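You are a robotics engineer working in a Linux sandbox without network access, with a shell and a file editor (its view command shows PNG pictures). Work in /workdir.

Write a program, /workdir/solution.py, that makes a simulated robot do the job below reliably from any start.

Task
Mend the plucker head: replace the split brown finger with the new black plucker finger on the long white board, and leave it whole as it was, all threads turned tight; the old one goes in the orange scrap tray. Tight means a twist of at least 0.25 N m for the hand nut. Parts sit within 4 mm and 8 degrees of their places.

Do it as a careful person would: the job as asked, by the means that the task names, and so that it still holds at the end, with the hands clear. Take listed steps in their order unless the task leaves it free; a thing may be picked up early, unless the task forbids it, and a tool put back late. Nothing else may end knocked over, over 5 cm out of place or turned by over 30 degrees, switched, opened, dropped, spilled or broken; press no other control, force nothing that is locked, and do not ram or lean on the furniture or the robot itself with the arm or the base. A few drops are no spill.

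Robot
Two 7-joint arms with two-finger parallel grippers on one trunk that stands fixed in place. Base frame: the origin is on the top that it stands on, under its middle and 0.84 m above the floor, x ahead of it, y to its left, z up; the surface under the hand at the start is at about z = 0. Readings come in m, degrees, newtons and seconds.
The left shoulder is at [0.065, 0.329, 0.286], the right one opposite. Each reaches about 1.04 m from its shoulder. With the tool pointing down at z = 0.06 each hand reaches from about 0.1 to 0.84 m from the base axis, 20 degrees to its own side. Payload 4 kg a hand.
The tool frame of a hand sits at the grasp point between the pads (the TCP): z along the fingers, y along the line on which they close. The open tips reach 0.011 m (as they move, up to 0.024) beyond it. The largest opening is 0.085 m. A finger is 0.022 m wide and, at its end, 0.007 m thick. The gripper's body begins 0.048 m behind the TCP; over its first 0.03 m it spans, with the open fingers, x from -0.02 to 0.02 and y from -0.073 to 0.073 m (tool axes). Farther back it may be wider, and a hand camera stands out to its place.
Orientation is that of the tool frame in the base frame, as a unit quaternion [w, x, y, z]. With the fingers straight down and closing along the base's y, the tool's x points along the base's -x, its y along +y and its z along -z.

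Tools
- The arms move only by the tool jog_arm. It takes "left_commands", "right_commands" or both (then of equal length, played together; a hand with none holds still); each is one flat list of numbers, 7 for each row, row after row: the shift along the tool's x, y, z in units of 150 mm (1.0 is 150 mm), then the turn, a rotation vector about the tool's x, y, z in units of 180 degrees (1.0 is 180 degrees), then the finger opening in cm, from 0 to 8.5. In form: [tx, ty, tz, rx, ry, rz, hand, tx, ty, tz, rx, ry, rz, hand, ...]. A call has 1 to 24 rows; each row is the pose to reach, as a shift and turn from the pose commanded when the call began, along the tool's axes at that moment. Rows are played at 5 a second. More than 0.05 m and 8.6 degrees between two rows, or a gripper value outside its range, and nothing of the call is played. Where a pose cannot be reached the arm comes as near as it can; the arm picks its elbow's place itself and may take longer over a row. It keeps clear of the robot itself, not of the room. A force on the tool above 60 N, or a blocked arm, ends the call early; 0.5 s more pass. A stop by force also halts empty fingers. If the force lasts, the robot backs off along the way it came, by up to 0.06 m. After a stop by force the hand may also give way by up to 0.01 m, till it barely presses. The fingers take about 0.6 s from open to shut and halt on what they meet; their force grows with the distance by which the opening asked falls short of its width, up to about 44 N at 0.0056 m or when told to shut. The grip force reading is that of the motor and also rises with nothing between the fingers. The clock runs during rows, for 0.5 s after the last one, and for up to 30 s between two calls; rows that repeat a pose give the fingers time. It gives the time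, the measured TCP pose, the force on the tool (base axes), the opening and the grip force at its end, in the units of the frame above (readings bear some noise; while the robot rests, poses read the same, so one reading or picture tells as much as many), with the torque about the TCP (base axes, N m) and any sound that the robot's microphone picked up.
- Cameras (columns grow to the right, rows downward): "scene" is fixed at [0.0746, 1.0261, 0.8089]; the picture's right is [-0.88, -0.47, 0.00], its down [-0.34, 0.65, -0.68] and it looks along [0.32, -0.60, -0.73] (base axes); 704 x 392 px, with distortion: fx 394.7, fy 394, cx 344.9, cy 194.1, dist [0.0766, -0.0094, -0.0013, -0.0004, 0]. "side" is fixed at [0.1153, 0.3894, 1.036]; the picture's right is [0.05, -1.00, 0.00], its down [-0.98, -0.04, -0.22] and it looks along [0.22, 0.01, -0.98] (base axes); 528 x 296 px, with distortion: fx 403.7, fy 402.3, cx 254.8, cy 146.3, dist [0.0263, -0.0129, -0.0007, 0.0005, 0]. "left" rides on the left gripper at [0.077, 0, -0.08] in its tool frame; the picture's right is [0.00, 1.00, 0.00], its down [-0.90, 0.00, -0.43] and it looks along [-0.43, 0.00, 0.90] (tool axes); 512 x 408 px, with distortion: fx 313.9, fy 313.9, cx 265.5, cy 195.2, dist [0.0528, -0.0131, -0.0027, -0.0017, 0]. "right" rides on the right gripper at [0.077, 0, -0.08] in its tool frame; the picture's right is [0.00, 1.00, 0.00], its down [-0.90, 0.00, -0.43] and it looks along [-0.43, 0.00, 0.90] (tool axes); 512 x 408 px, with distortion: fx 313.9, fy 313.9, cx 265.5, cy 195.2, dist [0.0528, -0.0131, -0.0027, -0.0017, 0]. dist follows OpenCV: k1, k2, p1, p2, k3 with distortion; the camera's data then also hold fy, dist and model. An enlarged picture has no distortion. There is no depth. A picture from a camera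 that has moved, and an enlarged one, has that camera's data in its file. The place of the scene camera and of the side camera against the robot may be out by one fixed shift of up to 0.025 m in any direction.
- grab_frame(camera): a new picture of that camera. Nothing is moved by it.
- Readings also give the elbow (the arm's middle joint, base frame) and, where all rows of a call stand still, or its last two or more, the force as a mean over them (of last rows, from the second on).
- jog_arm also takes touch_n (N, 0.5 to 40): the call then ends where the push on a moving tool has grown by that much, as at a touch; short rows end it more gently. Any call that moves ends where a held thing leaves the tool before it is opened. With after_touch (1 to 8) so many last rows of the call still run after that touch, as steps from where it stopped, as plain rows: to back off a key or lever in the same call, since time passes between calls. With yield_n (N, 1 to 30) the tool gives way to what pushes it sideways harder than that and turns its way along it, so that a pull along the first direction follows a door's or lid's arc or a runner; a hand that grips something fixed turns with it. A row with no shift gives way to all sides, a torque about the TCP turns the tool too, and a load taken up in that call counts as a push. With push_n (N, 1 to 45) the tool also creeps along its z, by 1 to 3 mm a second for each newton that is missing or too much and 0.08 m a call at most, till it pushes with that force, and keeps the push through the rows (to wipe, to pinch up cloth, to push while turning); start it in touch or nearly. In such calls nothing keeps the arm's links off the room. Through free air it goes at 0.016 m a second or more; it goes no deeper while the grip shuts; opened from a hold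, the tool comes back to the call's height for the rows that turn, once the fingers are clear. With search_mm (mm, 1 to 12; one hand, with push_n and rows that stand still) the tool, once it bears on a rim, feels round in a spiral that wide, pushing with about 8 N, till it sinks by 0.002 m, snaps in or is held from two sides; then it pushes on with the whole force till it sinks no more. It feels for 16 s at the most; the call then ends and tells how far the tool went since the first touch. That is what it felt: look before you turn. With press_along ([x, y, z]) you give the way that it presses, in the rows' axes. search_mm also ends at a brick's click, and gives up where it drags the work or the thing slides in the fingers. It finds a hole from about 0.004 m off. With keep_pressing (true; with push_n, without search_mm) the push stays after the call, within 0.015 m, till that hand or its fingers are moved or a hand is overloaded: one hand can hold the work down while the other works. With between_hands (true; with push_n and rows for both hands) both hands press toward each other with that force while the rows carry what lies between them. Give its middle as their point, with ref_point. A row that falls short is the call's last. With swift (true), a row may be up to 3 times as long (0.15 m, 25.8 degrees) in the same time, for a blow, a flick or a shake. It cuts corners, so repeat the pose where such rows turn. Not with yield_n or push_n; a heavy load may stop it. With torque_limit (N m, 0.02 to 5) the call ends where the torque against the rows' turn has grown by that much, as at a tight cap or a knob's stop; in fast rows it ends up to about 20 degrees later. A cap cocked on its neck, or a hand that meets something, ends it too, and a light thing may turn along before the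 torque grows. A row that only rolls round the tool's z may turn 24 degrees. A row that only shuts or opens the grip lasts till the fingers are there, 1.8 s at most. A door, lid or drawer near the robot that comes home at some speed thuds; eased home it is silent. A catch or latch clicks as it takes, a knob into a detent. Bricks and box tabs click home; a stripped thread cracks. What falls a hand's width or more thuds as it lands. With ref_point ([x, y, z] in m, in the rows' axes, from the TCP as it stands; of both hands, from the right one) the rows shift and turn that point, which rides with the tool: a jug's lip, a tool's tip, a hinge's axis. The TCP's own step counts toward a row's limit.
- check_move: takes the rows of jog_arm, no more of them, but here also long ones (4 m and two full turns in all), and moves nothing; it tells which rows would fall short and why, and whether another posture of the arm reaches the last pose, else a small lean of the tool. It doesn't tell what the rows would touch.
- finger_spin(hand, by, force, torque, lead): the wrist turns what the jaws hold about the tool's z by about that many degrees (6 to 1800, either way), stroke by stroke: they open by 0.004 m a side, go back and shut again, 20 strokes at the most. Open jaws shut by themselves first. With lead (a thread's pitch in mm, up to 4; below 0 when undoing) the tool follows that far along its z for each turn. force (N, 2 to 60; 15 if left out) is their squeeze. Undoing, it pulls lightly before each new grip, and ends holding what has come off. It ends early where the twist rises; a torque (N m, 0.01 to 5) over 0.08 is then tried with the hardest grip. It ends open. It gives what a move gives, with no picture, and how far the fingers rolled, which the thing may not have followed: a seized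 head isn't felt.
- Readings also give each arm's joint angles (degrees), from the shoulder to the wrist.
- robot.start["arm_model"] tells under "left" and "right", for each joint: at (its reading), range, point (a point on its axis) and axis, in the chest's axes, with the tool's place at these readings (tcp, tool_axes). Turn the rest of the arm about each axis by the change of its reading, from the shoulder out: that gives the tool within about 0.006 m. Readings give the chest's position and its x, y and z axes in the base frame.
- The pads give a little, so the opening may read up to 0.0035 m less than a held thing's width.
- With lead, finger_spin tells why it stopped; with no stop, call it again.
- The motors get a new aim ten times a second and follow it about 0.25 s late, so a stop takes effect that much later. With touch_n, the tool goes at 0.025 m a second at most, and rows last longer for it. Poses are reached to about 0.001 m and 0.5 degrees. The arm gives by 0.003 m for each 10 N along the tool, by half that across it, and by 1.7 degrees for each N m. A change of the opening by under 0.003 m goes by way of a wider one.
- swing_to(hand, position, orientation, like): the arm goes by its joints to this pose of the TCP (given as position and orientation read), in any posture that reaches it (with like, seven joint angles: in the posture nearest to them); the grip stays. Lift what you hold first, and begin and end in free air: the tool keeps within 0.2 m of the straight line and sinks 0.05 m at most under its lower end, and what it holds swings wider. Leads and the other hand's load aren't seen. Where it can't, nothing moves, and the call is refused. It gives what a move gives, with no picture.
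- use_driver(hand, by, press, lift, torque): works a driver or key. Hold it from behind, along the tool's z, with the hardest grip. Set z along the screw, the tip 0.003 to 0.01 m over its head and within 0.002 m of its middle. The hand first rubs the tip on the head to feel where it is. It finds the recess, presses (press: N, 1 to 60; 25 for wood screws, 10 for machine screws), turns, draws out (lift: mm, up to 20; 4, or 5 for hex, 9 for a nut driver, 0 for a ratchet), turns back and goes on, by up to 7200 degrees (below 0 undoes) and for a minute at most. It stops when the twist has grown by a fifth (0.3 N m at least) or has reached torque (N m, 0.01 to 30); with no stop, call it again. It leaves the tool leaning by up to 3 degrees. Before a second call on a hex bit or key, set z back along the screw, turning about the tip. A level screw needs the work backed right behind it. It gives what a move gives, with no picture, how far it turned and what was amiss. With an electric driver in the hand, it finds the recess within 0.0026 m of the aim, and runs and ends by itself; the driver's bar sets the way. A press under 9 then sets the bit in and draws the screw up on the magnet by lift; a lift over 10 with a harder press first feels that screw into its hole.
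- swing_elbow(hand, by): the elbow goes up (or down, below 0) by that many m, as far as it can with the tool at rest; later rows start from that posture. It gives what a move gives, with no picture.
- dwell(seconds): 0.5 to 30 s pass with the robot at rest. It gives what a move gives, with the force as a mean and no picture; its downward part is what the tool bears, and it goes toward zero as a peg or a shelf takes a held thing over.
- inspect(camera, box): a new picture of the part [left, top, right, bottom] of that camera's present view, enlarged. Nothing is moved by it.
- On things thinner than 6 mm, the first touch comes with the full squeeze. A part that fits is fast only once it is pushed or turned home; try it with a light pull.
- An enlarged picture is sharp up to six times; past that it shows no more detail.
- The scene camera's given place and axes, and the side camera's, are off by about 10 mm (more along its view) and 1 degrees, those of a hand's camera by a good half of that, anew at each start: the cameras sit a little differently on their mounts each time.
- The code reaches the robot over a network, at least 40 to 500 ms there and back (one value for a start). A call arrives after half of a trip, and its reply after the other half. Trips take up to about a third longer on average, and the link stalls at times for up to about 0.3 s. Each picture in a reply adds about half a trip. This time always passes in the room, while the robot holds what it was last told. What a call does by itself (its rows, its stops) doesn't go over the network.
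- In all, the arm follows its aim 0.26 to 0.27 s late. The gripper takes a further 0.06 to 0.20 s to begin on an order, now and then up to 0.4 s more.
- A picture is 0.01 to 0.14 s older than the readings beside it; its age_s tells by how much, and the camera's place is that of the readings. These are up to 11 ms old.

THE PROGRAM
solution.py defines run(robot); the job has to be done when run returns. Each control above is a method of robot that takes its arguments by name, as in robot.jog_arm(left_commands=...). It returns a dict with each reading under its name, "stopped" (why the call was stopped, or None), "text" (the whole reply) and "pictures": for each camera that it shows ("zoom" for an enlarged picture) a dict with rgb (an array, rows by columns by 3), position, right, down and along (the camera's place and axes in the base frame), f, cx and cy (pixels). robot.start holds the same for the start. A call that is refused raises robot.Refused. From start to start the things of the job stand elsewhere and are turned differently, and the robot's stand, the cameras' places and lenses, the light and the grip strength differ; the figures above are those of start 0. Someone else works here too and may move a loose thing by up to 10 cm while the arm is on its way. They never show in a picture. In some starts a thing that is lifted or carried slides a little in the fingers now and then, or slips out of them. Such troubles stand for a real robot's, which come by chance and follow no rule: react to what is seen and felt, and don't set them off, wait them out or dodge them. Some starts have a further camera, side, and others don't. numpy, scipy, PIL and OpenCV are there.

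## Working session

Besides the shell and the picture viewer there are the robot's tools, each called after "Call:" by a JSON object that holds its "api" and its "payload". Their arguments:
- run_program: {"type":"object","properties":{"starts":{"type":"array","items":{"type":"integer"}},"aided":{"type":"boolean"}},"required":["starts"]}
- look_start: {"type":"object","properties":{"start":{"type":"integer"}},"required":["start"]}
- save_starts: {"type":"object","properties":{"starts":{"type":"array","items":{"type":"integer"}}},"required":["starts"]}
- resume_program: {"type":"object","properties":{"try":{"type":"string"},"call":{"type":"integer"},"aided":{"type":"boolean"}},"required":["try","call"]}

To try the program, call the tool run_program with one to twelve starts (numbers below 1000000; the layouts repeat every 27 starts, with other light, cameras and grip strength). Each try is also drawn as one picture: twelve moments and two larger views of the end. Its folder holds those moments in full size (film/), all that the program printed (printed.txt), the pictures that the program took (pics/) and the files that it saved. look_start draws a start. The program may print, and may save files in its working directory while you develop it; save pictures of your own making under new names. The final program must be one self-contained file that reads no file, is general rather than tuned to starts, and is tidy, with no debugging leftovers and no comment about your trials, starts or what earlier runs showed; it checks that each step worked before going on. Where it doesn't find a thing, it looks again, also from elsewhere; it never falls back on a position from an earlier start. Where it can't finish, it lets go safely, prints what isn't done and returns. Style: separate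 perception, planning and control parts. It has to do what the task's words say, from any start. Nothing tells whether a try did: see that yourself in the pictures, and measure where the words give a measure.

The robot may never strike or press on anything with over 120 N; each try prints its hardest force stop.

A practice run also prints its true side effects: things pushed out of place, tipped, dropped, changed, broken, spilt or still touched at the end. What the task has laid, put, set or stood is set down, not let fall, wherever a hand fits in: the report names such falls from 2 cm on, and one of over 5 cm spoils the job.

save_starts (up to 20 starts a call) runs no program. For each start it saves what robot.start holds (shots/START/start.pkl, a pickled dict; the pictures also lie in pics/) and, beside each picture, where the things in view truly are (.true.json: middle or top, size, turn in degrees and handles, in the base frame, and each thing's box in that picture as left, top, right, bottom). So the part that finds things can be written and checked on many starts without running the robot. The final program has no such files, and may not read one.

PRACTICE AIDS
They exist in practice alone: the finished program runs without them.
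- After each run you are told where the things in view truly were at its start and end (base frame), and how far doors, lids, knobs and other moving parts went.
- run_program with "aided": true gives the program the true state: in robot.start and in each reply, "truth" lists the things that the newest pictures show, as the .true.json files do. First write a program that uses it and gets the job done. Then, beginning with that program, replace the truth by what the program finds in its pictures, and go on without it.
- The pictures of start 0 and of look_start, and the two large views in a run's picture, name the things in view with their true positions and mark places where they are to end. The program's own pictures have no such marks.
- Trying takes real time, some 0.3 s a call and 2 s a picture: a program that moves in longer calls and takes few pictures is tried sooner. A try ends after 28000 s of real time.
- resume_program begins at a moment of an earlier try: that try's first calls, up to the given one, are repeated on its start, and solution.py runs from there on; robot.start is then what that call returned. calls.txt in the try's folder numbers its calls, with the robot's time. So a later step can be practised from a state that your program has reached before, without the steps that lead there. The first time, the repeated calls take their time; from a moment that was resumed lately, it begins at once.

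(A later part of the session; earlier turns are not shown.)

View /workdir/tmp/a.png

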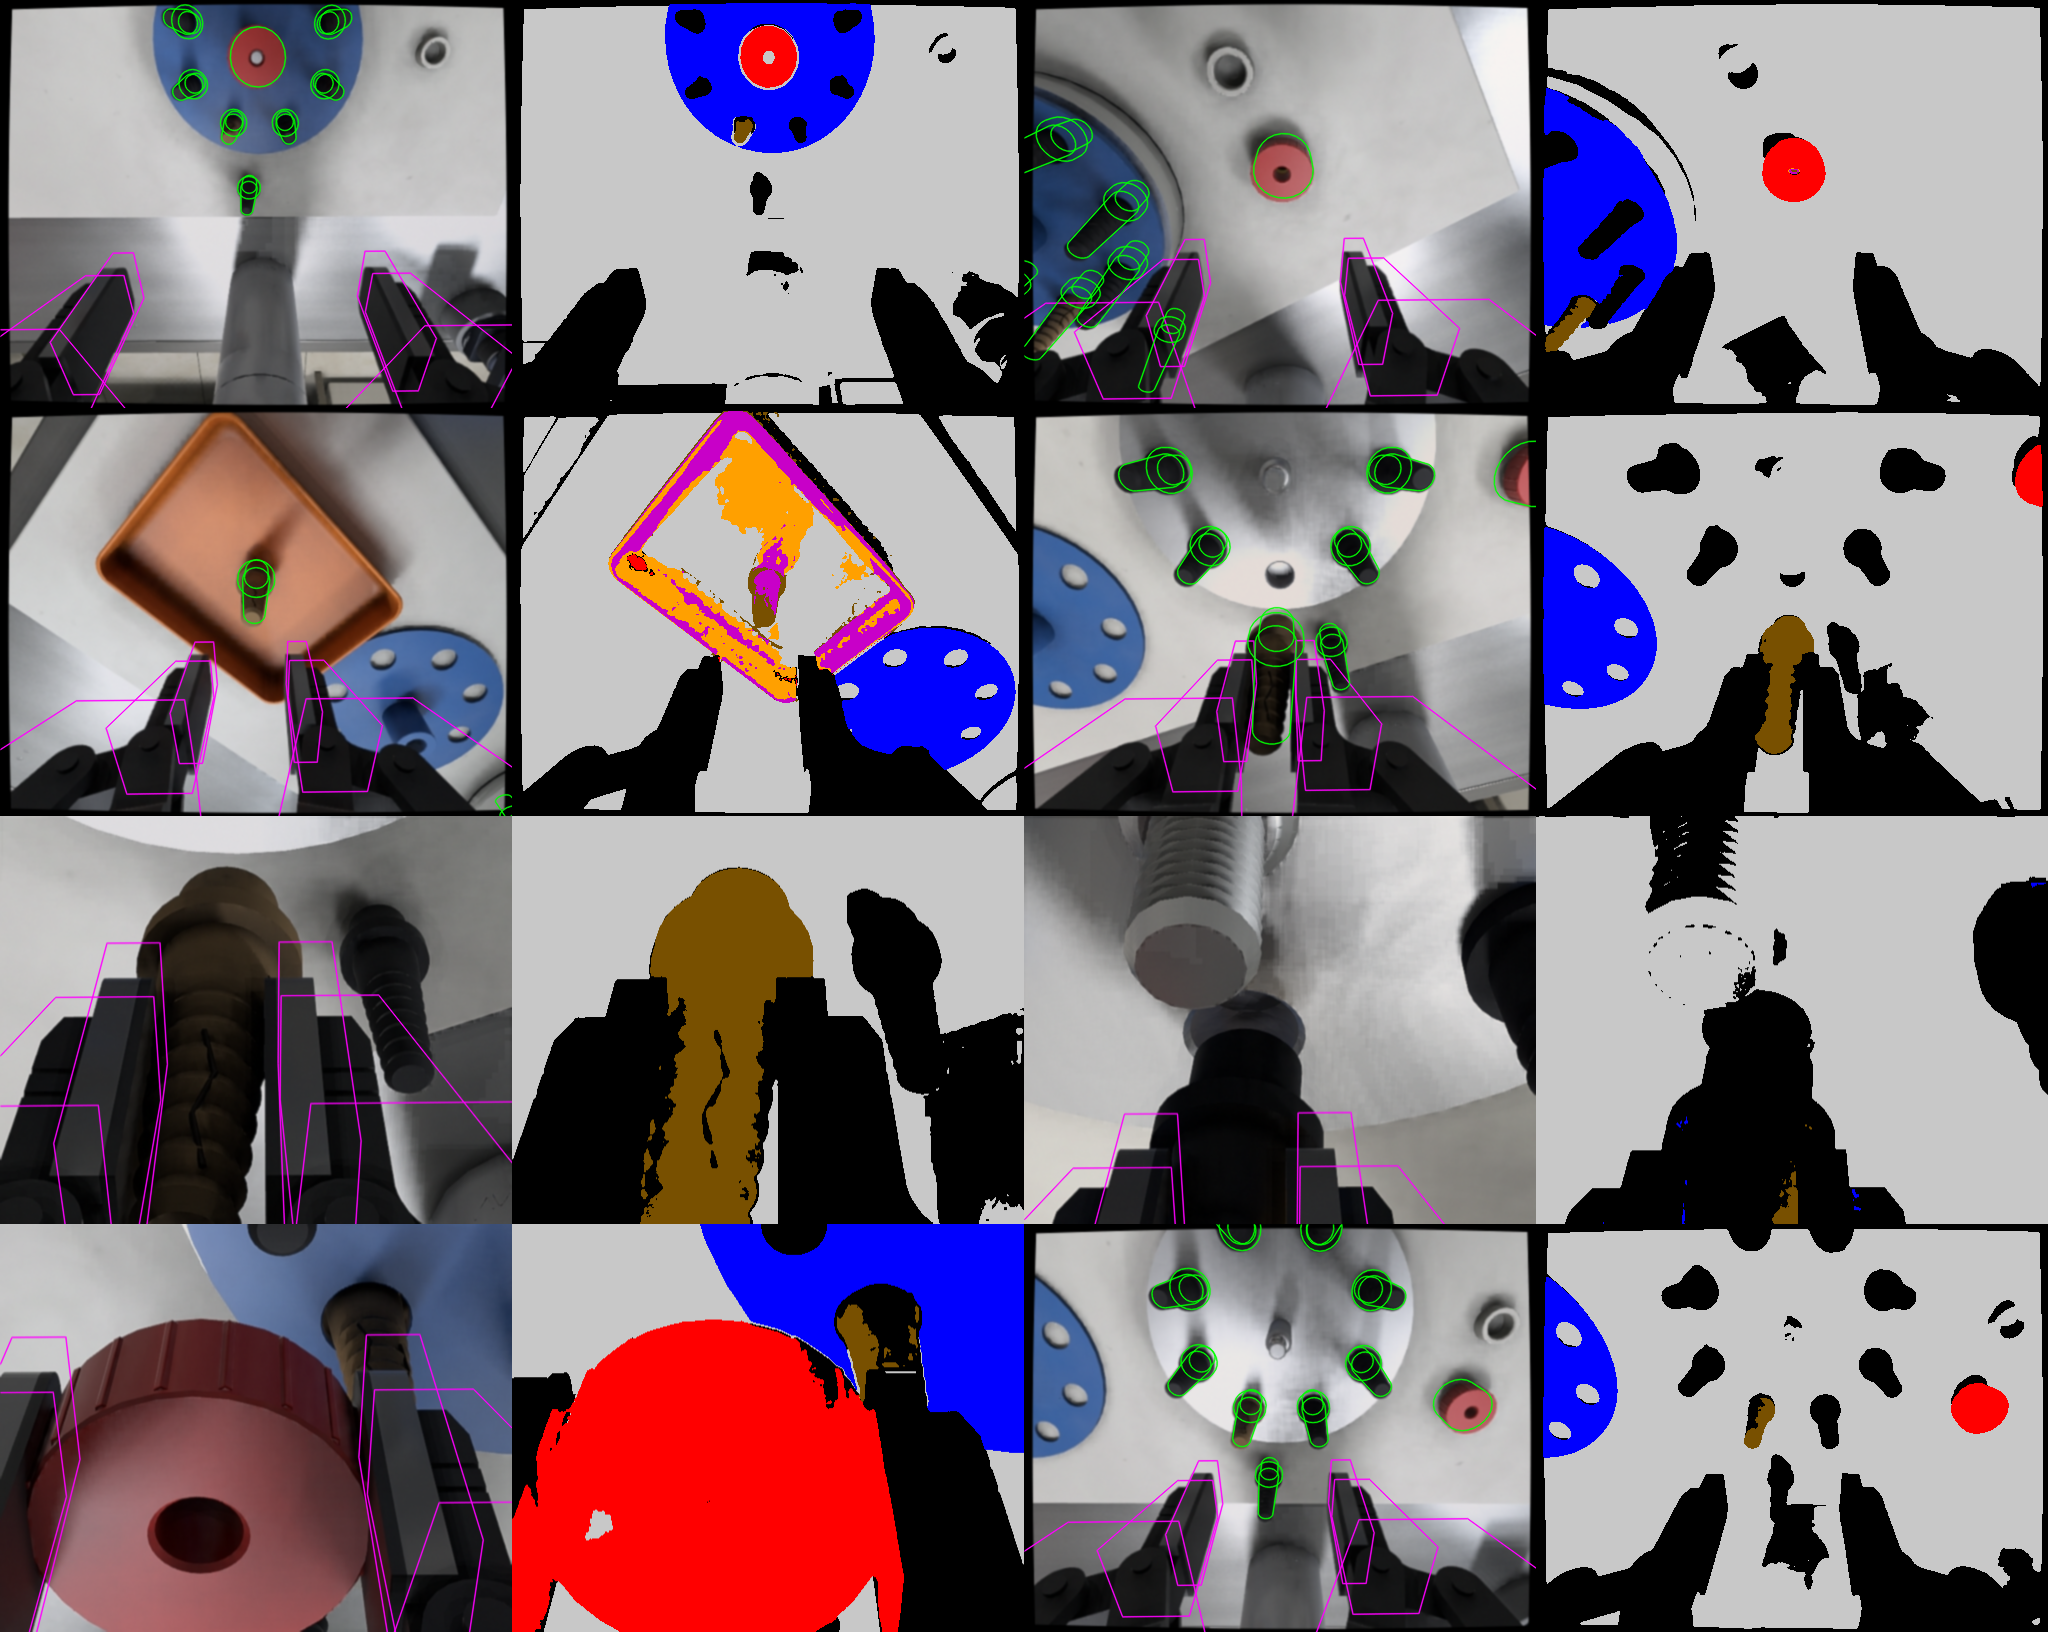

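```bash
cd /workdir; ls; ls runs; nproc; free -g; cat src/a_base.py; cat src/b_view.py
```

```text
dev.py
ex.py
kin.py
lib0.py
lib1.py
mont.py
ov.py
pics
runs
shots
solution.py
src
start0
summ.py
tile.py
tmp
003_start0
004_start0
005_start0
006_start0
007_start0
008_start0
009_start1
009_start5
010_start0
010_start1
010_start13
010_start2
010_start3
010_start5
010_start7
010_start9
011_start0
012_start0
012_start15
012_start23
012_start4
012_start6
012_start8
013_start15
2
               total        used        free      shared  buff/cache   available
Mem:               3           0           3           0           0           3
Swap:              0           0           0
"""Mend the plucker head: swap its split brown finger for the new black one.

The left arm does the work and sees with its hand camera. The program looks over the bench,
picks the next step from what it sees, does it and looks again, so that a part that slipped
or was moved is simply found anew. Sections: geometry, perception, planning, control, job.
Lengths are in metres and angles in degrees unless a name says otherwise.
"""
from dataclasses import dataclass, field
from itertools import product

import cv2
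import numpy as np
from scipy.ndimage import map_coordinates
from scipy.optimize import least_squares
from scipy.spatial.transform import Rotation

# ======================================================================================
# Geometry: poses, and the shapes of the parts and of the hand
# ======================================================================================

UP = np.array([0.0, 0.0, 1.0])


def rotation(vector):
    """Matrix of a rotation vector."""
    return cv2.Rodrigues(np.radians(np.asarray(vector, float)))[0]


def rotation_vector(matrix):
    return Rotation.from_matrix(matrix).as_rotvec(degrees=True)


def heading(angle):
    """Level unit vector at this angle from the x axis."""
    return np.array([np.cos(np.radians(angle)), np.sin(np.radians(angle)), 0.0])


def bearing(vector):
    return np.degrees(np.arctan2(vector[1], vector[0]))


def wrap(angle, period=360.0):
    return (angle + period / 2) % period - period / 2


def level_distance(a, b):
    return np.hypot(a[0] - b[0], a[1] - b[1])


@dataclass
class Pose:
    """A place and a rotation. A part's own z is its axis, pointing to its top."""
    p: np.ndarray = field(default_factory=lambda: np.zeros(3))
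    R: np.ndarray = field(default_factory=lambda: np.eye(3))

    def __matmul__(self, other):
        return Pose(self.apply(other.p), self.R @ other.R)

    def apply(self, points):
        return np.asarray(points) @ self.R.T + self.p

    def inverse(self):
        return Pose(-self.R.T @ self.p, self.R.T)

    def nudged(self, change):
        """Shifted by change[:3] and turned about its own place by change[3:]."""
        return Pose(self.p + change[:3], rotation(change[3:]) @ self.R)

    def tipped(self, tilt, towards):
        return Pose(self.p, rotation(tilt * heading(towards + 90)) @ self.R)

    @property
    def axis(self):
        return self.R[:, 2]

    @property
    def tilt(self):
        return np.degrees(np.arccos(np.clip(self.R[2, 2], -1, 1)))

    @property
    def spin(self):
        return bearing(self.R[:, 0])


def circle(radius, z, centre=(0, 0), count=24):
    angle = np.linspace(0, 2 * np.pi, count, endpoint=False)
    return np.c_[centre[0] + radius * np.cos(angle), centre[1] + radius * np.sin(angle), np.full(count, z)]


class Shape:
    """A turned part: convex sections (z0, r0, z1, r1) along its axis, with optional holes."""

    def __init__(self, name, colour, sections, holes=(), copies=((0, 0),)):
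        self.name, self.colour, self.sections, self.holes = name, colour, sections, holes
        self.pieces = [np.vstack([circle(r, z, centre, 64 if r > 0.05 else 24) for z, r in ((z0, r0), (z1, r1))])
                       for centre in copies for z0, r0, z1, r1 in sections]
        self.points = np.vstack(self.pieces)
        self.foot, self.top = sections[0][0], sections[-1][2]
        self.radius = max(max(r0, r1) for _, r0, _, r1 in sections)

    def lowest(self, pose):
        return pose.apply(self.points)[:, 2].min()

    def resting(self, pose, height):
        """The pose, raised or lowered till the part just touches this height."""
        return Pose(pose.p + UP * (height - self.lowest(pose)), pose.R)


# Heights on the head are counted from the hub's underside, which is the hub's origin.
SOCKETS = [0.068 * heading(45 * k)[:2] for k in range(8)]
HUB_RADIUS, HUB_TOP, STUD_TOP = 0.095, 0.029, 0.093
FINGER_SEAT, PLATE_SEAT, NUT_SEAT = 0.050, 0.055, 0.086
THREAD_PITCH, THREAD_LENGTH = 0.0015, 0.009

FINGER_SECTIONS = [(-0.035, 0.0085, -0.021, 0.0085), (-0.021, 0.013, -0.015, 0.013), (-0.015, 0.0095, 0.035, 0.006)]
NEW = Shape("new finger", "black", FINGER_SECTIONS)
OLD = Shape("split finger", "brown", FINGER_SECTIONS)
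NUT = Shape("hand nut", "red", [(-0.011, 0.0203, 0.011, 0.0203)])
PLATE = Shape("finger plate", "blue", [(-0.020, 0.092, -0.016, 0.092), (-0.016, 0.017, 0.020, 0.017)],
              holes=[circle(0.0105, -0.018, socket) for socket in SOCKETS])
CROWN = Shape("ring of fingers", "finger",
              [(z0 + FINGER_SEAT, r0, z1 + FINGER_SEAT, r1) for z0, r0, z1, r1 in FINGER_SECTIONS[1:]], copies=SOCKETS)


def tip_reach(width):
    """How far the jaws reach beyond the TCP at this opening."""
    return np.interp(width, [0.016, 0.03, 0.04, 0.06, 0.085], [0.024, 0.0233, 0.0223, 0.0187, 0.011])


def jaw_pieces(width):
    """Convex pieces of both jaws in the tool frame, each as the corners of two rectangles."""
    half, tip = width / 2, tip_reach(width)
    lofts = [((tip, 0.011, half, half + 0.0075), (tip - 0.038, 0.011, half, half + 0.0075)),
             ((tip - 0.010, 0.009, half, half + 0.013), (tip - 0.046, 0.014, half + 0.002, half + 0.022)),
             ((tip - 0.040, 0.018, half + 0.002, half + 0.032), (-0.062, 0.020, 0.004, min(0.073, half + 0.056)))]
    return [np.array([(sx * x, side * y, z) for z, x, *ys in loft for y in ys for sx in (-1, 1)])
            for loft in lofts for side in (-1, 1)]


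# ======================================================================================
# Perception: colour classes, outlines, and fitting the parts' shapes to them
# ======================================================================================

def colour_classes(rgb):
    """Masks of the colours in the job, after balancing the picture on its white surfaces."""
    image = cv2.GaussianBlur(rgb.astype(np.float32), (0, 0), 0.8)
    high, low = image.max(2), image.min(2)
    pale = (low > 0.7 * high) & (high > 0.5 * np.percentile(high, 90))
    unclipped = pale & (high < 245)
    cast = np.median(image[unclipped], 0) if unclipped.sum() > 500 else np.ones(3)
    white = np.percentile(high[pale], 70) if pale.sum() > 500 else 200.0
    image = image * (cast.mean() / cast / white).astype(np.float32)
    hue, _, value = cv2.split(cv2.cvtColor(image, cv2.COLOR_RGB2HSV))
    strength = (value - image.min(2)) / (value + 0.05)
    classes = {"blue": (np.abs(hue - 218) < 22) & (strength > 0.27),
               "red": (np.abs(wrap(hue)) < 12) & (strength > 0.24),
               "orange": (np.abs(hue - 24) < 11) & (strength > 0.45),
               "brown": (np.abs(hue - 33) < 15) & (strength > 0.22) & (value < 0.85)}
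    classes["black"] = (value < 0.36) & ~(classes["blue"] | classes["red"] | classes["brown"])
    classes["finger"] = classes["black"] | classes["brown"]
    return image, classes


class View:
    """One picture of the hand camera, free of distortion, with the tool's pose at that time."""

    def __init__(self, picture, tool, width, mount):
        self.K = np.array([[picture["f"], 0, picture["cx"]], [0, picture.get("fy", picture["f"]), picture["cy"]], [0, 0, 1]])
        rgb = np.ascontiguousarray(picture["rgb"])
        self.size = rgb.shape[:2]
        if "dist" in picture:
            rgb = cv2.undistort(rgb, self.K, np.array(picture["dist"]))
        self.image, self.classes = colour_classes(rgb)
        self.tool, self.width, self.camera = tool, width, tool @ mount
        self._edges = {}

    def project(self, points):
        local = (points - self.camera.p) @ self.camera.R
        return local[..., :2] / np.maximum(local[..., 2:], 0.01) * np.diag(self.K)[:2] + self.K[:2, 2]

    def on_plane(self, pixel, height):
        """Where the pixel's ray meets the level plane at this height."""
        ray = self.camera.R @ np.linalg.solve(self.K, [*pixel, 1.0])
        return self.camera.p + ray * (height - self.camera.p[2]) / min(ray[2], -1e-3)

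    def outline(self, points):
        pixels = self.project(points)
        return pixels[cv2.convexHull(pixels.astype(np.float32), returnPoints=False)[:, 0]]

    def paint(self, pieces, grow=0):
        """Mask of the pixels that these convex pieces cover."""
        mask = np.zeros(self.size, np.uint8)
        for piece in pieces:
            cv2.fillConvexPoly(mask, np.round(self.outline(piece) * 8).astype(np.int32), 1, cv2.LINE_8, 3)
        return grown(mask, grow)

    def silhouette(self, shape, pose, grow=0):
        mask = self.paint([pose.apply(piece) for piece in shape.pieces])
        return grown(mask & ~self.paint([pose.apply(hole) for hole in shape.holes]), grow)

    def hidden(self, shape, pose, others):
        """Pixels that say nothing about the shape: jaws, and things before it or of its colour."""
        mask = self.paint([self.tool.apply(piece) for piece in jaw_pieces(self.width)])
        for other, place in others:
            nearer = np.linalg.norm(place.p - self.camera.p) < np.linalg.norm(pose.p - self.camera.p)
            if (other.colour == shape.colour or nearer) and other is not PLATE:
                mask |= self.silhouette(other, place)
        return grown(mask, round(self.K[0, 0] / 130))

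    def edges(self, colour):
        """Border pixels of a colour class, each moved to where the picture changes most."""
        if colour not in self._edges:
            mask = cv2.medianBlur(self.classes[colour].astype(np.uint8), 3)
            rows, columns = np.nonzero((mask - cv2.erode(mask, np.ones((3, 3), np.uint8)))[5:-5, 5:-5])
            rows, columns = rows + 5, columns + 5
            slope = np.array(np.gradient(cv2.GaussianBlur(mask.astype(np.float32), (0, 0), 1.5)))[:, rows, columns]
            normal = -slope / (np.linalg.norm(slope, axis=0) + 1e-9)
            steps = np.arange(-2.5, 3.6, 0.5)
            line = np.array([rows, columns])[:, :, None] + normal[:, :, None] * steps
            profile = np.stack([map_coordinates(self.image[..., c], line, order=1) for c in range(3)], -1)
            change = np.linalg.norm(profile[:, 2:] - profile[:, :-2], axis=-1) ** 4 + 1e-12
            offset = change @ steps[1:-1] / change.sum(1)
            self._edges[colour] = (np.array([rows, columns]) + normal * offset)[::-1].T
        return self._edges[colour]

    def gaps(self, shape, pose, pixels):
        """Signed distance in pixels from the shape's silhouette, negative inside it."""
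        def gap(points):
            corners = self.outline(pose.apply(points))
            side = np.roll(corners, -1, 0) - corners
            normal = side[:, ::-1] * [1, -1] / np.linalg.norm(side, axis=1, keepdims=True)
            return (pixels @ normal.T - (normal * corners).sum(1)).max(1)
        solid = np.min([gap(piece) for piece in shape.pieces], 0)
        return np.max([solid] + [-gap(hole) for hole in shape.holes], 0)

    def edges_near(self, shape, pose, hidden, gate, most=160):
        pixels = self.edges(shape.colour)
        pixels = pixels[~hidden[tuple(np.round(pixels[:, ::-1]).astype(int).T)]]
        pixels = pixels[np.abs(self.gaps(shape, pose, pixels)) < gate]
        return pixels[np.linspace(0, len(pixels) - 1, min(most, len(pixels))).astype(int)]

    def match(self, shape, pose, others=()):
        """How well the shape explains the picture (1 at best), and how much of it is in sight."""
        inside = self.silhouette(shape, pose)
        visible, colour = ~self.hidden(shape, pose, others), self.classes[shape.colour]
        rim = grown(inside, 5) & ~grown(inside, 2) & visible
        area = max(cv2.contourArea(self.outline(pose.apply(shape.points)).astype(np.float32)), 1)
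        inside = inside & visible
        if inside.sum() < 30 or not rim.any():
            return 0.0, 0.0
        return colour[inside].mean() - colour[rim].mean(), inside.sum() / area


def grown(mask, pixels):
    kernel = cv2.getStructuringElement(cv2.MORPH_ELLIPSE, (2 * pixels + 1,) * 2)
    return cv2.dilate(mask.astype(np.uint8), kernel).astype(bool)


def softened(gaps, scale):
    """Residuals whose squares grow only slowly beyond the scale, so that stray edges count little."""
    return np.sign(gaps) * scale * np.sqrt(np.log1p((gaps / scale) ** 2))


def fit_pose(shape, guess, views, spread, others=(), gates=(16, 6, 3)):
    """The pose near the guess whose silhouettes lie on the colour edges in all the views.

    spread says how far each of the three shifts and three turns is expected to be off.
    """
    change, spread = np.zeros(6), np.asarray(spread, float)
    hidden = [view.hidden(shape, guess, others) for view in views]
    for gate in gates:
        seen = [(view, view.edges_near(shape, guess.nudged(change * spread), mask, gate))
                for view, mask in zip(views, hidden)]

        def residuals(x):
            pose = guess.nudged(x * spread)
            return np.concatenate([x] + [softened(view.gaps(shape, pose, pixels), gate / 4) / (gate / 3)
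                                         for view, pixels in seen if len(pixels)])
        change = least_squares(residuals, change, diff_step=None, max_nfev=12, ftol=1e-3).x
    return guess.nudged(change * spread)


def calibrate(views, mount, sightings):
    """Fit the camera's mount and the places of upright things to views from several sides.

    sightings holds (shape, pose) pairs; returns the mount and the improved poses.
    """
    spread = np.r_[[0.006] * 3, [0.6] * 3, [0.02, 0.02, 0.02, 0, 0, 0] * len(sightings)]

    def state(x):
        change = (x * spread).reshape(-1, 6)
        for view in views:
            view.camera = view.tool @ mount.nudged(change[0])
        return mount.nudged(change[0]), [pose.nudged(c) for (_, pose), c in zip(sightings, change[1:])]

    x = np.zeros(len(spread))
    for gate in (30, 12, 5, 3):
        poses = state(x)[1]
        seen = [(view, k, view.edges_near(shape, poses[k], view.hidden(shape, poses[k], ()), gate))
                for view in views for k, (shape, _) in enumerate(sightings)]

        def residuals(x):
            poses = state(x)[1]
            return np.concatenate([x] + [softened(view.gaps(sightings[k][0], poses[k], pixels), gate / 4) / (gate / 3)
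                                         for view, k, pixels in seen if len(pixels)])
        x = least_squares(residuals, x, max_nfev=12, ftol=1e-3).x
    return state(x)
```

```bash
cd /workdir; cat dev.py; cat lib1.py; cat kin.py; cat ex.py; cat tmp/k1.py; cat tmp/c1.py; cat tmp/c2.py; cat tmp/m2.py
```

```text
import pickle,glob,sys,time
for f in sorted(glob.glob('/workdir/src/[a-z]_*.py')): exec(compile(open(f).read(),f,'exec'))
np.set_printoptions(suppress=True,precision=2,linewidth=200)
s_,c_=np.sin(np.radians(25.5)),np.cos(np.radians(25.5))
MOUNT0=Pose(np.array([0.077,0,-0.08]),np.array([[0,1,0],[-c_,0,-s_],[-s_,0,c_]]).T)
def mkview(d,mount=MOUNT0,key='pic'):
    return View(d[key],Pose(d['p'],d['R']),d.get('w',0.085),mount)
def draw(v,items,scale=1):
    im=np.clip(v.image*200,0,255).astype(np.uint8); im=cv2.resize(im,None,fx=scale,fy=scale,interpolation=cv2.INTER_CUBIC)
    for pieces,col in items:
        for pc in pieces: cv2.polylines(im,[np.round(((v.outline(pc)+0.5)*scale-0.5)*8).astype(np.int32)],True,col,1,cv2.LINE_AA,3)
    return im
def pcs(shape,pose): return [pose.apply(p) for p in list(shape.pieces)+list(shape.holes)]
def classimg(v):
    im=np.full((*v.size,3),200,np.uint8)
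    for k,c in dict(black=(0,0,0),blue=(0,0,255),red=(255,0,0),brown=(120,80,0),orange=(255,160,0)).items(): im[v.classes[k]]=c
    im[v.classes['brown']&v.classes['orange']]=(200,0,200)
    return im
def sheet(ims,c,name='tmp/a.png'):
    ims=[cv2.resize(i,ims[0].shape[1::-1]) for i in ims]
    while len(ims)%c: ims.append(ims[0]*0)
    cv2.imwrite(name,np.vstack([np.hstack(ims[i:i+c]) for i in range(0,len(ims),c)])[:,:,::-1])
import numpy as np, cv2, pickle, time
from scipy.spatial.transform import Rotation as Rot
np.set_printoptions(suppress=True,precision=4,linewidth=200)
DOWN=np.array([[-1.,0,0],[0,1,0],[0,0,-1]])
T0=time.time()
LOG=open('log.txt','w')
def log(*a):
    print(*a,file=LOG); LOG.flush()
def rot(a): return Rot.from_euler('ZYX',a,degrees=True).as_matrix()@DOWN
class Halt(Exception): pass
class Arm:
    def __init__(s,robot,side):
        s.robot=robot; s.side=side; s.last=robot.start; s.grip=min(8.5,robot.start[side+'_gripper_width']*100)
        s.reset()
    def reset(s): s.cp,s.ca=s.p,s.a
    @property
    def p(s): return np.array(s.last[s.side+'_position'])
    @property
    def R(s):
        w,x,y,z=s.last[s.side+'_orientation']; return Rot.from_quat([x,y,z,w]).as_matrix()
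    @property
    def a(s):
        a=Rot.from_matrix(s.R@DOWN).as_euler('ZYX',degrees=True)
        if s.side=='left':
            az=np.degrees(np.arctan2(s.p[1]-0.33,s.p[0]-0.06)); g=170+az-s.last['left_joint angles'][6]
            a[0]+=360*np.round((g-a[0])/360)
        return a
    @property
    def F(s): return np.array(s.last.get(s.side+'_mean force',s.last[s.side+'_ft_force']))
    @property
    def w(s): return s.last[s.side+'_gripper_width']
    def play(s,poses,g,**kw):
        R=rot(s.ca)
        rows=[[*(R.T@(np.array(p)-s.cp)/0.15),*(Rot.from_matrix(R.T@rot(a)).as_rotvec(degrees=True)/180),g] for p,a in poses]
        s.last=s.robot.jog_arm(**{s.side+'_commands':[float(v) for r in rows for v in r]},**kw); s.grip=g
        if s.last['stopped'] or 'push_n' in kw or 'yield_n' in kw:
            s.cp=s.p
            if np.abs(poses[-1][1]-s.ca).max()>0.5 or 'yield_n' in kw: s.ca=s.a
        else: s.cp,s.ca=np.array(poses[-1][0]),np.array(poses[-1][1])
        return s.last
    def go(s,p,yaw=None,pitch=0,step=0.04,turn=7.5,grip=None,**kw):
        p=np.array(p,float); a1=np.array([s.ca[0] if yaw is None else yaw,pitch,0.]); g=s.grip if grip is None else grip
        for _ in range(5):
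            p0,a0=s.cp,s.ca
            n=int(max(1,np.ceil(np.linalg.norm(p-p0)/step),np.ceil(np.linalg.norm(a1-a0)/turn)))
            r=s.play([(p0+(p-p0)*k/n,a0+(a1-a0)*k/n) for k in range(1,min(n,24)+1)],g,**kw)
            if n<=24 or r['stopped']: break
        s.log('go',np.round(p,4),a1[:2].round(1),kw or '')
        if not kw and (r['stopped'] or np.linalg.norm(s.p-p)>0.012): raise Halt(r['stopped'] or 'short')
        return r
    def hand(s,w,n=1,**kw):
        r=s.play([(s.cp,s.ca)]*n,w,**kw); s.log('hand',w,kw or ''); return r
    def call(s,name,**kw):
        s.last=getattr(s.robot,name)(hand=s.side,**kw); s.reset(); s.log(name,kw if name!='swing_to' else ''); return s.last
    def elbow(s):
        if abs(s.last['left_joint angles'][2])>15:
            cp,ca=s.cp,s.ca; s.call('swing_elbow',by=0.3); s.cp,s.ca=cp,ca; s.log('elbow')
    def log(s,*a):
        r=s.last; k=s.side
        log(*a,'| t',r['t'],'p',r[k+'_position'],'e',((s.p-s.cp)*1000).round(1),'ea',(s.a-s.ca).round(1),'F',s.F.round(1),'M',r[k+'_moment'],'w',s.w,'gf',r[k+'_finger_force'],'J',[int(j) for j in r.get(k+'_joint angles')],(r['stopped'] or '')[:60], extra(r)[:150])
def extra(r): return r['text'].split('chest axes')[-1].split('\n',1)[1].replace('\n',' / ') if '\n' in r['text'].split('chest axes')[-1] else ''
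def save(name,obj): pickle.dump(obj,open(name+'.pkl','wb'))
def project(pic,P):
    d=np.array(P)-pic['position']; z=d@pic['along']
    return np.array([pic['cx']+pic['f']*(d@pic['right'])/z, pic['cy']+pic.get('fy',pic['f'])*(d@pic['down'])/z])
def zoom(robot,cam,P,half,pic=None):
    pic=pic or (robot.grab_frame(camera=cam)['pictures'][cam])
    u,v=project(pic,P); h,w=pic['rgb'].shape[:2]
    hv=half*h/w
    u=np.clip(u,half,w-half); v=np.clip(v,hv,h-hv)
    return robot.inspect(camera=cam,box=[int(u-half),int(v-hv),int(u+half),int(v+hv)])['pictures']['zoom']
from scipy.optimize import least_squares
class Kin:
    def __init__(s,start,side):
        m=start['arm_model'][side]; c=np.array(start['chest position'])
        s.at=np.array(m['at']); s.pt=np.array(m['point'])+c; s.ax=np.array(m['axis']); s.ax/=np.linalg.norm(s.ax,axis=1)[:,None]
        s.tcp=np.array(m['tcp'])+c; s.R0=np.array(m['tool_axes']).T; s.range=np.array(m['range'])
    def fk(s,q):
        R=np.eye(3); t=np.zeros(3); pts=[]; axs=[]
        for i in range(7):
            pts.append(R@s.pt[i]+t); axs.append(R@s.ax[i])
            Q=Rot.from_rotvec(s.ax[i]*np.radians(q[i]-s.at[i])).as_matrix()
            t=t+R@(s.pt[i]-Q@s.pt[i]); R=R@Q
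        return R@s.tcp+t,R@s.R0,np.array(pts),np.array(axs)
    def ik(s,p,R,q0,w=(0,0,1,0,0,0,0)):
        q0=np.array(q0,float); w=np.array(w)+0.01
        def f(q):
            P,Q,_,_=s.fk(q)
            return np.r_[(P-p)*1000,Rot.from_matrix(Q@R.T).as_rotvec(degrees=True)*5,(q-q0)*w*0.02]
        return least_squares(f,q0).x
def run(robot):
    try: job(robot)
    except Halt as e: print('HALT',e)
def T(r,n='hand nut'):
    return [(t['centre'],t['yaw'],t['tilt']) for t in r['truth'] if t['name'] in (n,'plucker hub')]
def job(robot):
    L=Arm(robot,'left'); L.grip=0; L.cp=np.array([0.37,0.33,0.14]); L.ca=np.array([180.,0,0])
    rng=np.random.default_rng(0)
    for k in range(5):
        L.go([0.33+rng.uniform(-.03,.03),0.33+rng.uniform(-.15,.15),0.15],180+rng.uniform(-30,30))
        G=np.array([0.37,0.33,0.145]); L.go(G,180)
        for i in range(4):
            e=L.p-G; L.play([(L.cp-e*0.8,L.ca)],0); log('   corr',((L.p-G)*1000).round(1),((L.cp-G)*1000).round(1))
        L.play([(L.cp+[0,0,-0.003*j],L.ca) for j in (1,2,3)],0); log('   down',((L.p-G)*1000).round(1))
    G=np.array([0.3695,0.330,0.136])
    for i in range(4):
        e=L.p-G; L.play([(L.cp-e*0.8,L.ca)],0); log('   corr',((L.p-G)*1000).round(1),T(L.last))
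    L.go(L.cp+[0,0,-0.018],step=0.003,touch_n=3); log(T(L.last))
    L.hand(0,2,push_n=8,search_mm=4); log(L.last['stopped'],extra(L.last),T(L.last))
    for k in range(2):
        a=L.ca.copy(); L.play([(L.cp,a-[7.5*j,0,0]) for j in range(1,13)],0,push_n=5,torque_limit=0.3); L.log('turn'); log(T(L.last))
    p0=L.cp.copy(); L.play([(p0+[0,0,0.001*j],L.ca) for j in range(1,5)],0,touch_n=4); L.log('pull'); log(T(L.last))
    if not L.last['stopped']: return
    for k in range(5):
        r=L.call('finger_spin',by=1800,lead=1.5,force=20,torque=0.4); log(r['stopped'],extra(r),T(r))
        if r['stopped']: break
    L.hand(0); 
    a=L.ca.copy(); L.play([(L.cp,a-[1*j,0,0]) for j in range(1,13)],0,torque_limit=0.35); L.log('tight'); log(T(L.last))
    L.hand(0,3); log(T(L.last))
    L.hand(5.5)
    L.go([*L.p[:2],0.15]); L.go([0.32,0.33,0.25],180)
import pickle,numpy as np,re,glob
exec(open('lib0.py').read()); exec(open('kin.py').read())
np.set_printoptions(suppress=True,precision=3,linewidth=200)
st=pickle.load(open('shots/15/start.pkl','rb'))
K=Kin(st,'left'); print(K.range.T); 
P,R,pts,axs=K.fk(np.zeros(7)); print(pts,axs,P,R)
for s in range(27):
    a=pickle.load(open(f'shots/{s}/start.pkl','rb'))
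    print(s,np.array(a['left_position']),np.array(a['left_joint angles']).round(),np.array(a['left_elbow']).round(2),np.array(a['right_position']),np.array(a['right_joint angles']).round().astype(int), list(a['pictures'])[3:])
def sim(q,p0,a0,p1,a1,W=np.ones(7),lam=1e-4):
    q=np.array(q,float); n=int(max(np.abs(np.array(a1)-a0).max()/3,np.linalg.norm(np.array(p1)-p0)/0.01,1))
    for k in range(1,n+1):
        p=np.array(p0)+(np.array(p1)-p0)*k/n; Rt=rot(np.array(a0)+(np.array(a1)-a0)*k/n)
        for it in range(2):
            P,R,pts,axs=K.fk(q)
            J=np.vstack([np.cross(axs,P-pts).T,axs.T])*W
            e=np.r_[p-P,Rot.from_matrix(Rt@R.T).as_rotvec()]
            q+=W*np.degrees(J.T@np.linalg.solve(J@J.T+lam*np.eye(6),e))
    return q
print(sim([-2,18,-2,127,1,33,-1],[.37,.33,.113],[180,0,0],[.37,.33,.117],[420,0,0]).round(),'true 55,46,88,129,-54,62,-175')
prev=None
for l in open('runs/012_start15/log.txt'):
    m=re.search(r'p (\[.*?\]) e.*J (\[.*?\])',l)
    if not m: continue
    p=eval(m.group(1)); q=eval(m.group(2))
    g=re.match(r'go \[(.*?)\] \[(.*?)\]',l)
    a=[float(v) for v in g.group(2).split()]+[0] if g else (prev[1] if prev and l.startswith(('hand','elbow','swing_e')) else None)
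    if g and prev and prev[1] is not None and 'stopped' not in l:
        r=sim(prev[2],prev[0],prev[1],p,a)
        if np.abs(np.array(q)-prev[2]).max()>20: print(np.array(prev[2]),'->',np.array(q),'err',(r-q).round())
    prev=(p,a,q)
exec(open('dev.py').read())
ims=[]; M={}
PL0=Shape('p','blue',PLATE.sections)
for f in sorted(glob.glob('runs/010_*/out.pkl')):
    o=pickle.load(open(f,'rb')); t=time.time()
    V=[mkview(d) for d in o[:6]]
    m,(pl,nut)=calibrate(V,MOUNT0,[(PL0,Pose(np.array([.375,.325,.066]))),(NUT,Pose(np.array([.375,.325,.1])))])
    off=np.mean([d['pic']['position']-(d['p']+d['R']@MOUNT0.p) for d in o],0)
    rms=[np.median(np.abs(v.gaps(PL0,pl,v.edges_near(PL0,pl,v.hidden(PL0,pl,()),3)))) for v in V]
    print(f[5:17],(m.p-MOUNT0.p)*1000,rotation_vector(m.R@MOUNT0.R.T),'plate',(pl.p-[.37,.33,.069])*1000,'nut',(nut.p-[.37,.33,.1])*1000,'off',off*1000,np.array(rms),round(time.time()-t,1))
    M[f]=m
    v=V[2]; ims+= [draw(v,[(pcs(PL0,pl),(0,255,0)),(pcs(NUT,nut),(0,255,0)),(pcs(CROWN,Pose(np.array([pl.p[0],pl.p[1],pl.p[2]-0.055]),rotation([0,0,22.5]))),(255,255,0)),([v.tool.apply(p) for p in jaw_pieces(v.width)],(255,0,255))]),classimg(v)]
pickle.dump({k:(m.p,m.R) for k,m in M.items()},open('tmp/mounts.pkl','wb'))
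sheet(ims,4)
exec(open('dev.py').read())
M={k:Pose(*v) for k,v in pickle.load(open('tmp/mounts.pkl','rb')).items()}
PL0=Shape('p','blue',PLATE.sections)
f='runs/012_start15/out.pkl'; o=pickle.load(open(f,'rb'))
V=[mkview(o[i]) for i in (0,1,2,3,5)]
m,_=calibrate(V[:3]+V[4:],MOUNT0,[(PL0,Pose(np.array([.37,.33,.069])))]); print((m.p-MOUNT0.p)*1000,_[0].p*1000); M[f]=m
def stat(name,v,mask):
    px=v.image[mask]
    if len(px)<10: return
    h,s,val=cv2.cvtColor(px[None],cv2.COLOR_RGB2HSV)[0].T; st=(val-px.min(1))/(val+0.05)
    if name=='nut': h=wrap(h)
    print(f'{name:8s} hue',np.percentile(h,[5,25,50,75,95]).round(),'str',np.percentile(st,[5,25,50,75,95]),'val',np.percentile(val,[5,25,50,75,95]))
er=lambda m: cv2.erode(m.astype(np.uint8),np.ones((3,3))).astype(bool)
CONE=Shape('c','x',[(0.0,0.0085,0.035,0.006)])
for f in M:
    o=pickle.load(open(f,'rb')); print(f)
    for i in ((3,) if '010' in f else (10,11,12,14)):
        v=mkview(o[i],M[f])
        for t in o[i]['truth']:
            if 'centre' not in t: continue
            P=Pose(np.array(t['centre']))
            if t['name']=='split brown finger': stat('brown',v,er(v.silhouette(CONE,P)))
            if t['name']=='hand nut': stat('nut',v,er(v.silhouette(NUT,P)))
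        stat('black',v,er(v.silhouette(CONE,Pose(np.array([0.396,0.267,0.064])))|v.silhouette(CONE,Pose(np.array([0.396,0.393,0.064])))))
    v=mkview(o[0 if '010' in f else 14],M[f]); stat('tray',v,er(v.classes['orange']))
ims=[]
o=pickle.load(open('runs/012_start15/out.pkl','rb'))
for i,k in ((1,'pic'),(5,'pic'),(14,'pic'),(12,'pic'),(12,'zoom'),(18,'zoom'),(3,'zoom'),(10,'pic')):
    v=mkview(o[i],m,k); it=[([v.tool.apply(p) for p in jaw_pieces(v.width)],(255,0,255))]
    for t in o[i]['truth']:
        sh={'split brown finger':OLD,'black plucker finger':NEW,'hand nut':NUT}.get(t['name'])
        if sh and k=='pic': it.append((pcs(sh,Pose(np.array(t['centre']))),(0,255,0)))
    ims+=[draw(v,it),classimg(v)]
sheet(ims,4)
import pickle,numpy as np,cv2,sys
o=pickle.load(open(sys.argv[1],'rb')); ims=[]
for a in sys.argv[3:]:
    i=int(a.rstrip('z')); im=(o[i]['zoom'] if a.endswith('z') else o[i]['pic'])['rgb']
    im=cv2.resize(np.ascontiguousarray(im),(512,408)); cv2.putText(im,f"{a} {o[i]['tag']}",(5,15),0,0.5,(255,0,255),1); ims.append(im)
c=int(sys.argv[2])
while len(ims)%c: ims.append(ims[0]*0)
cv2.imwrite('tmp/a.png',np.vstack([np.hstack(ims[i:i+c]) for i in range(0,len(ims),c)])[:,:,::-1])
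```

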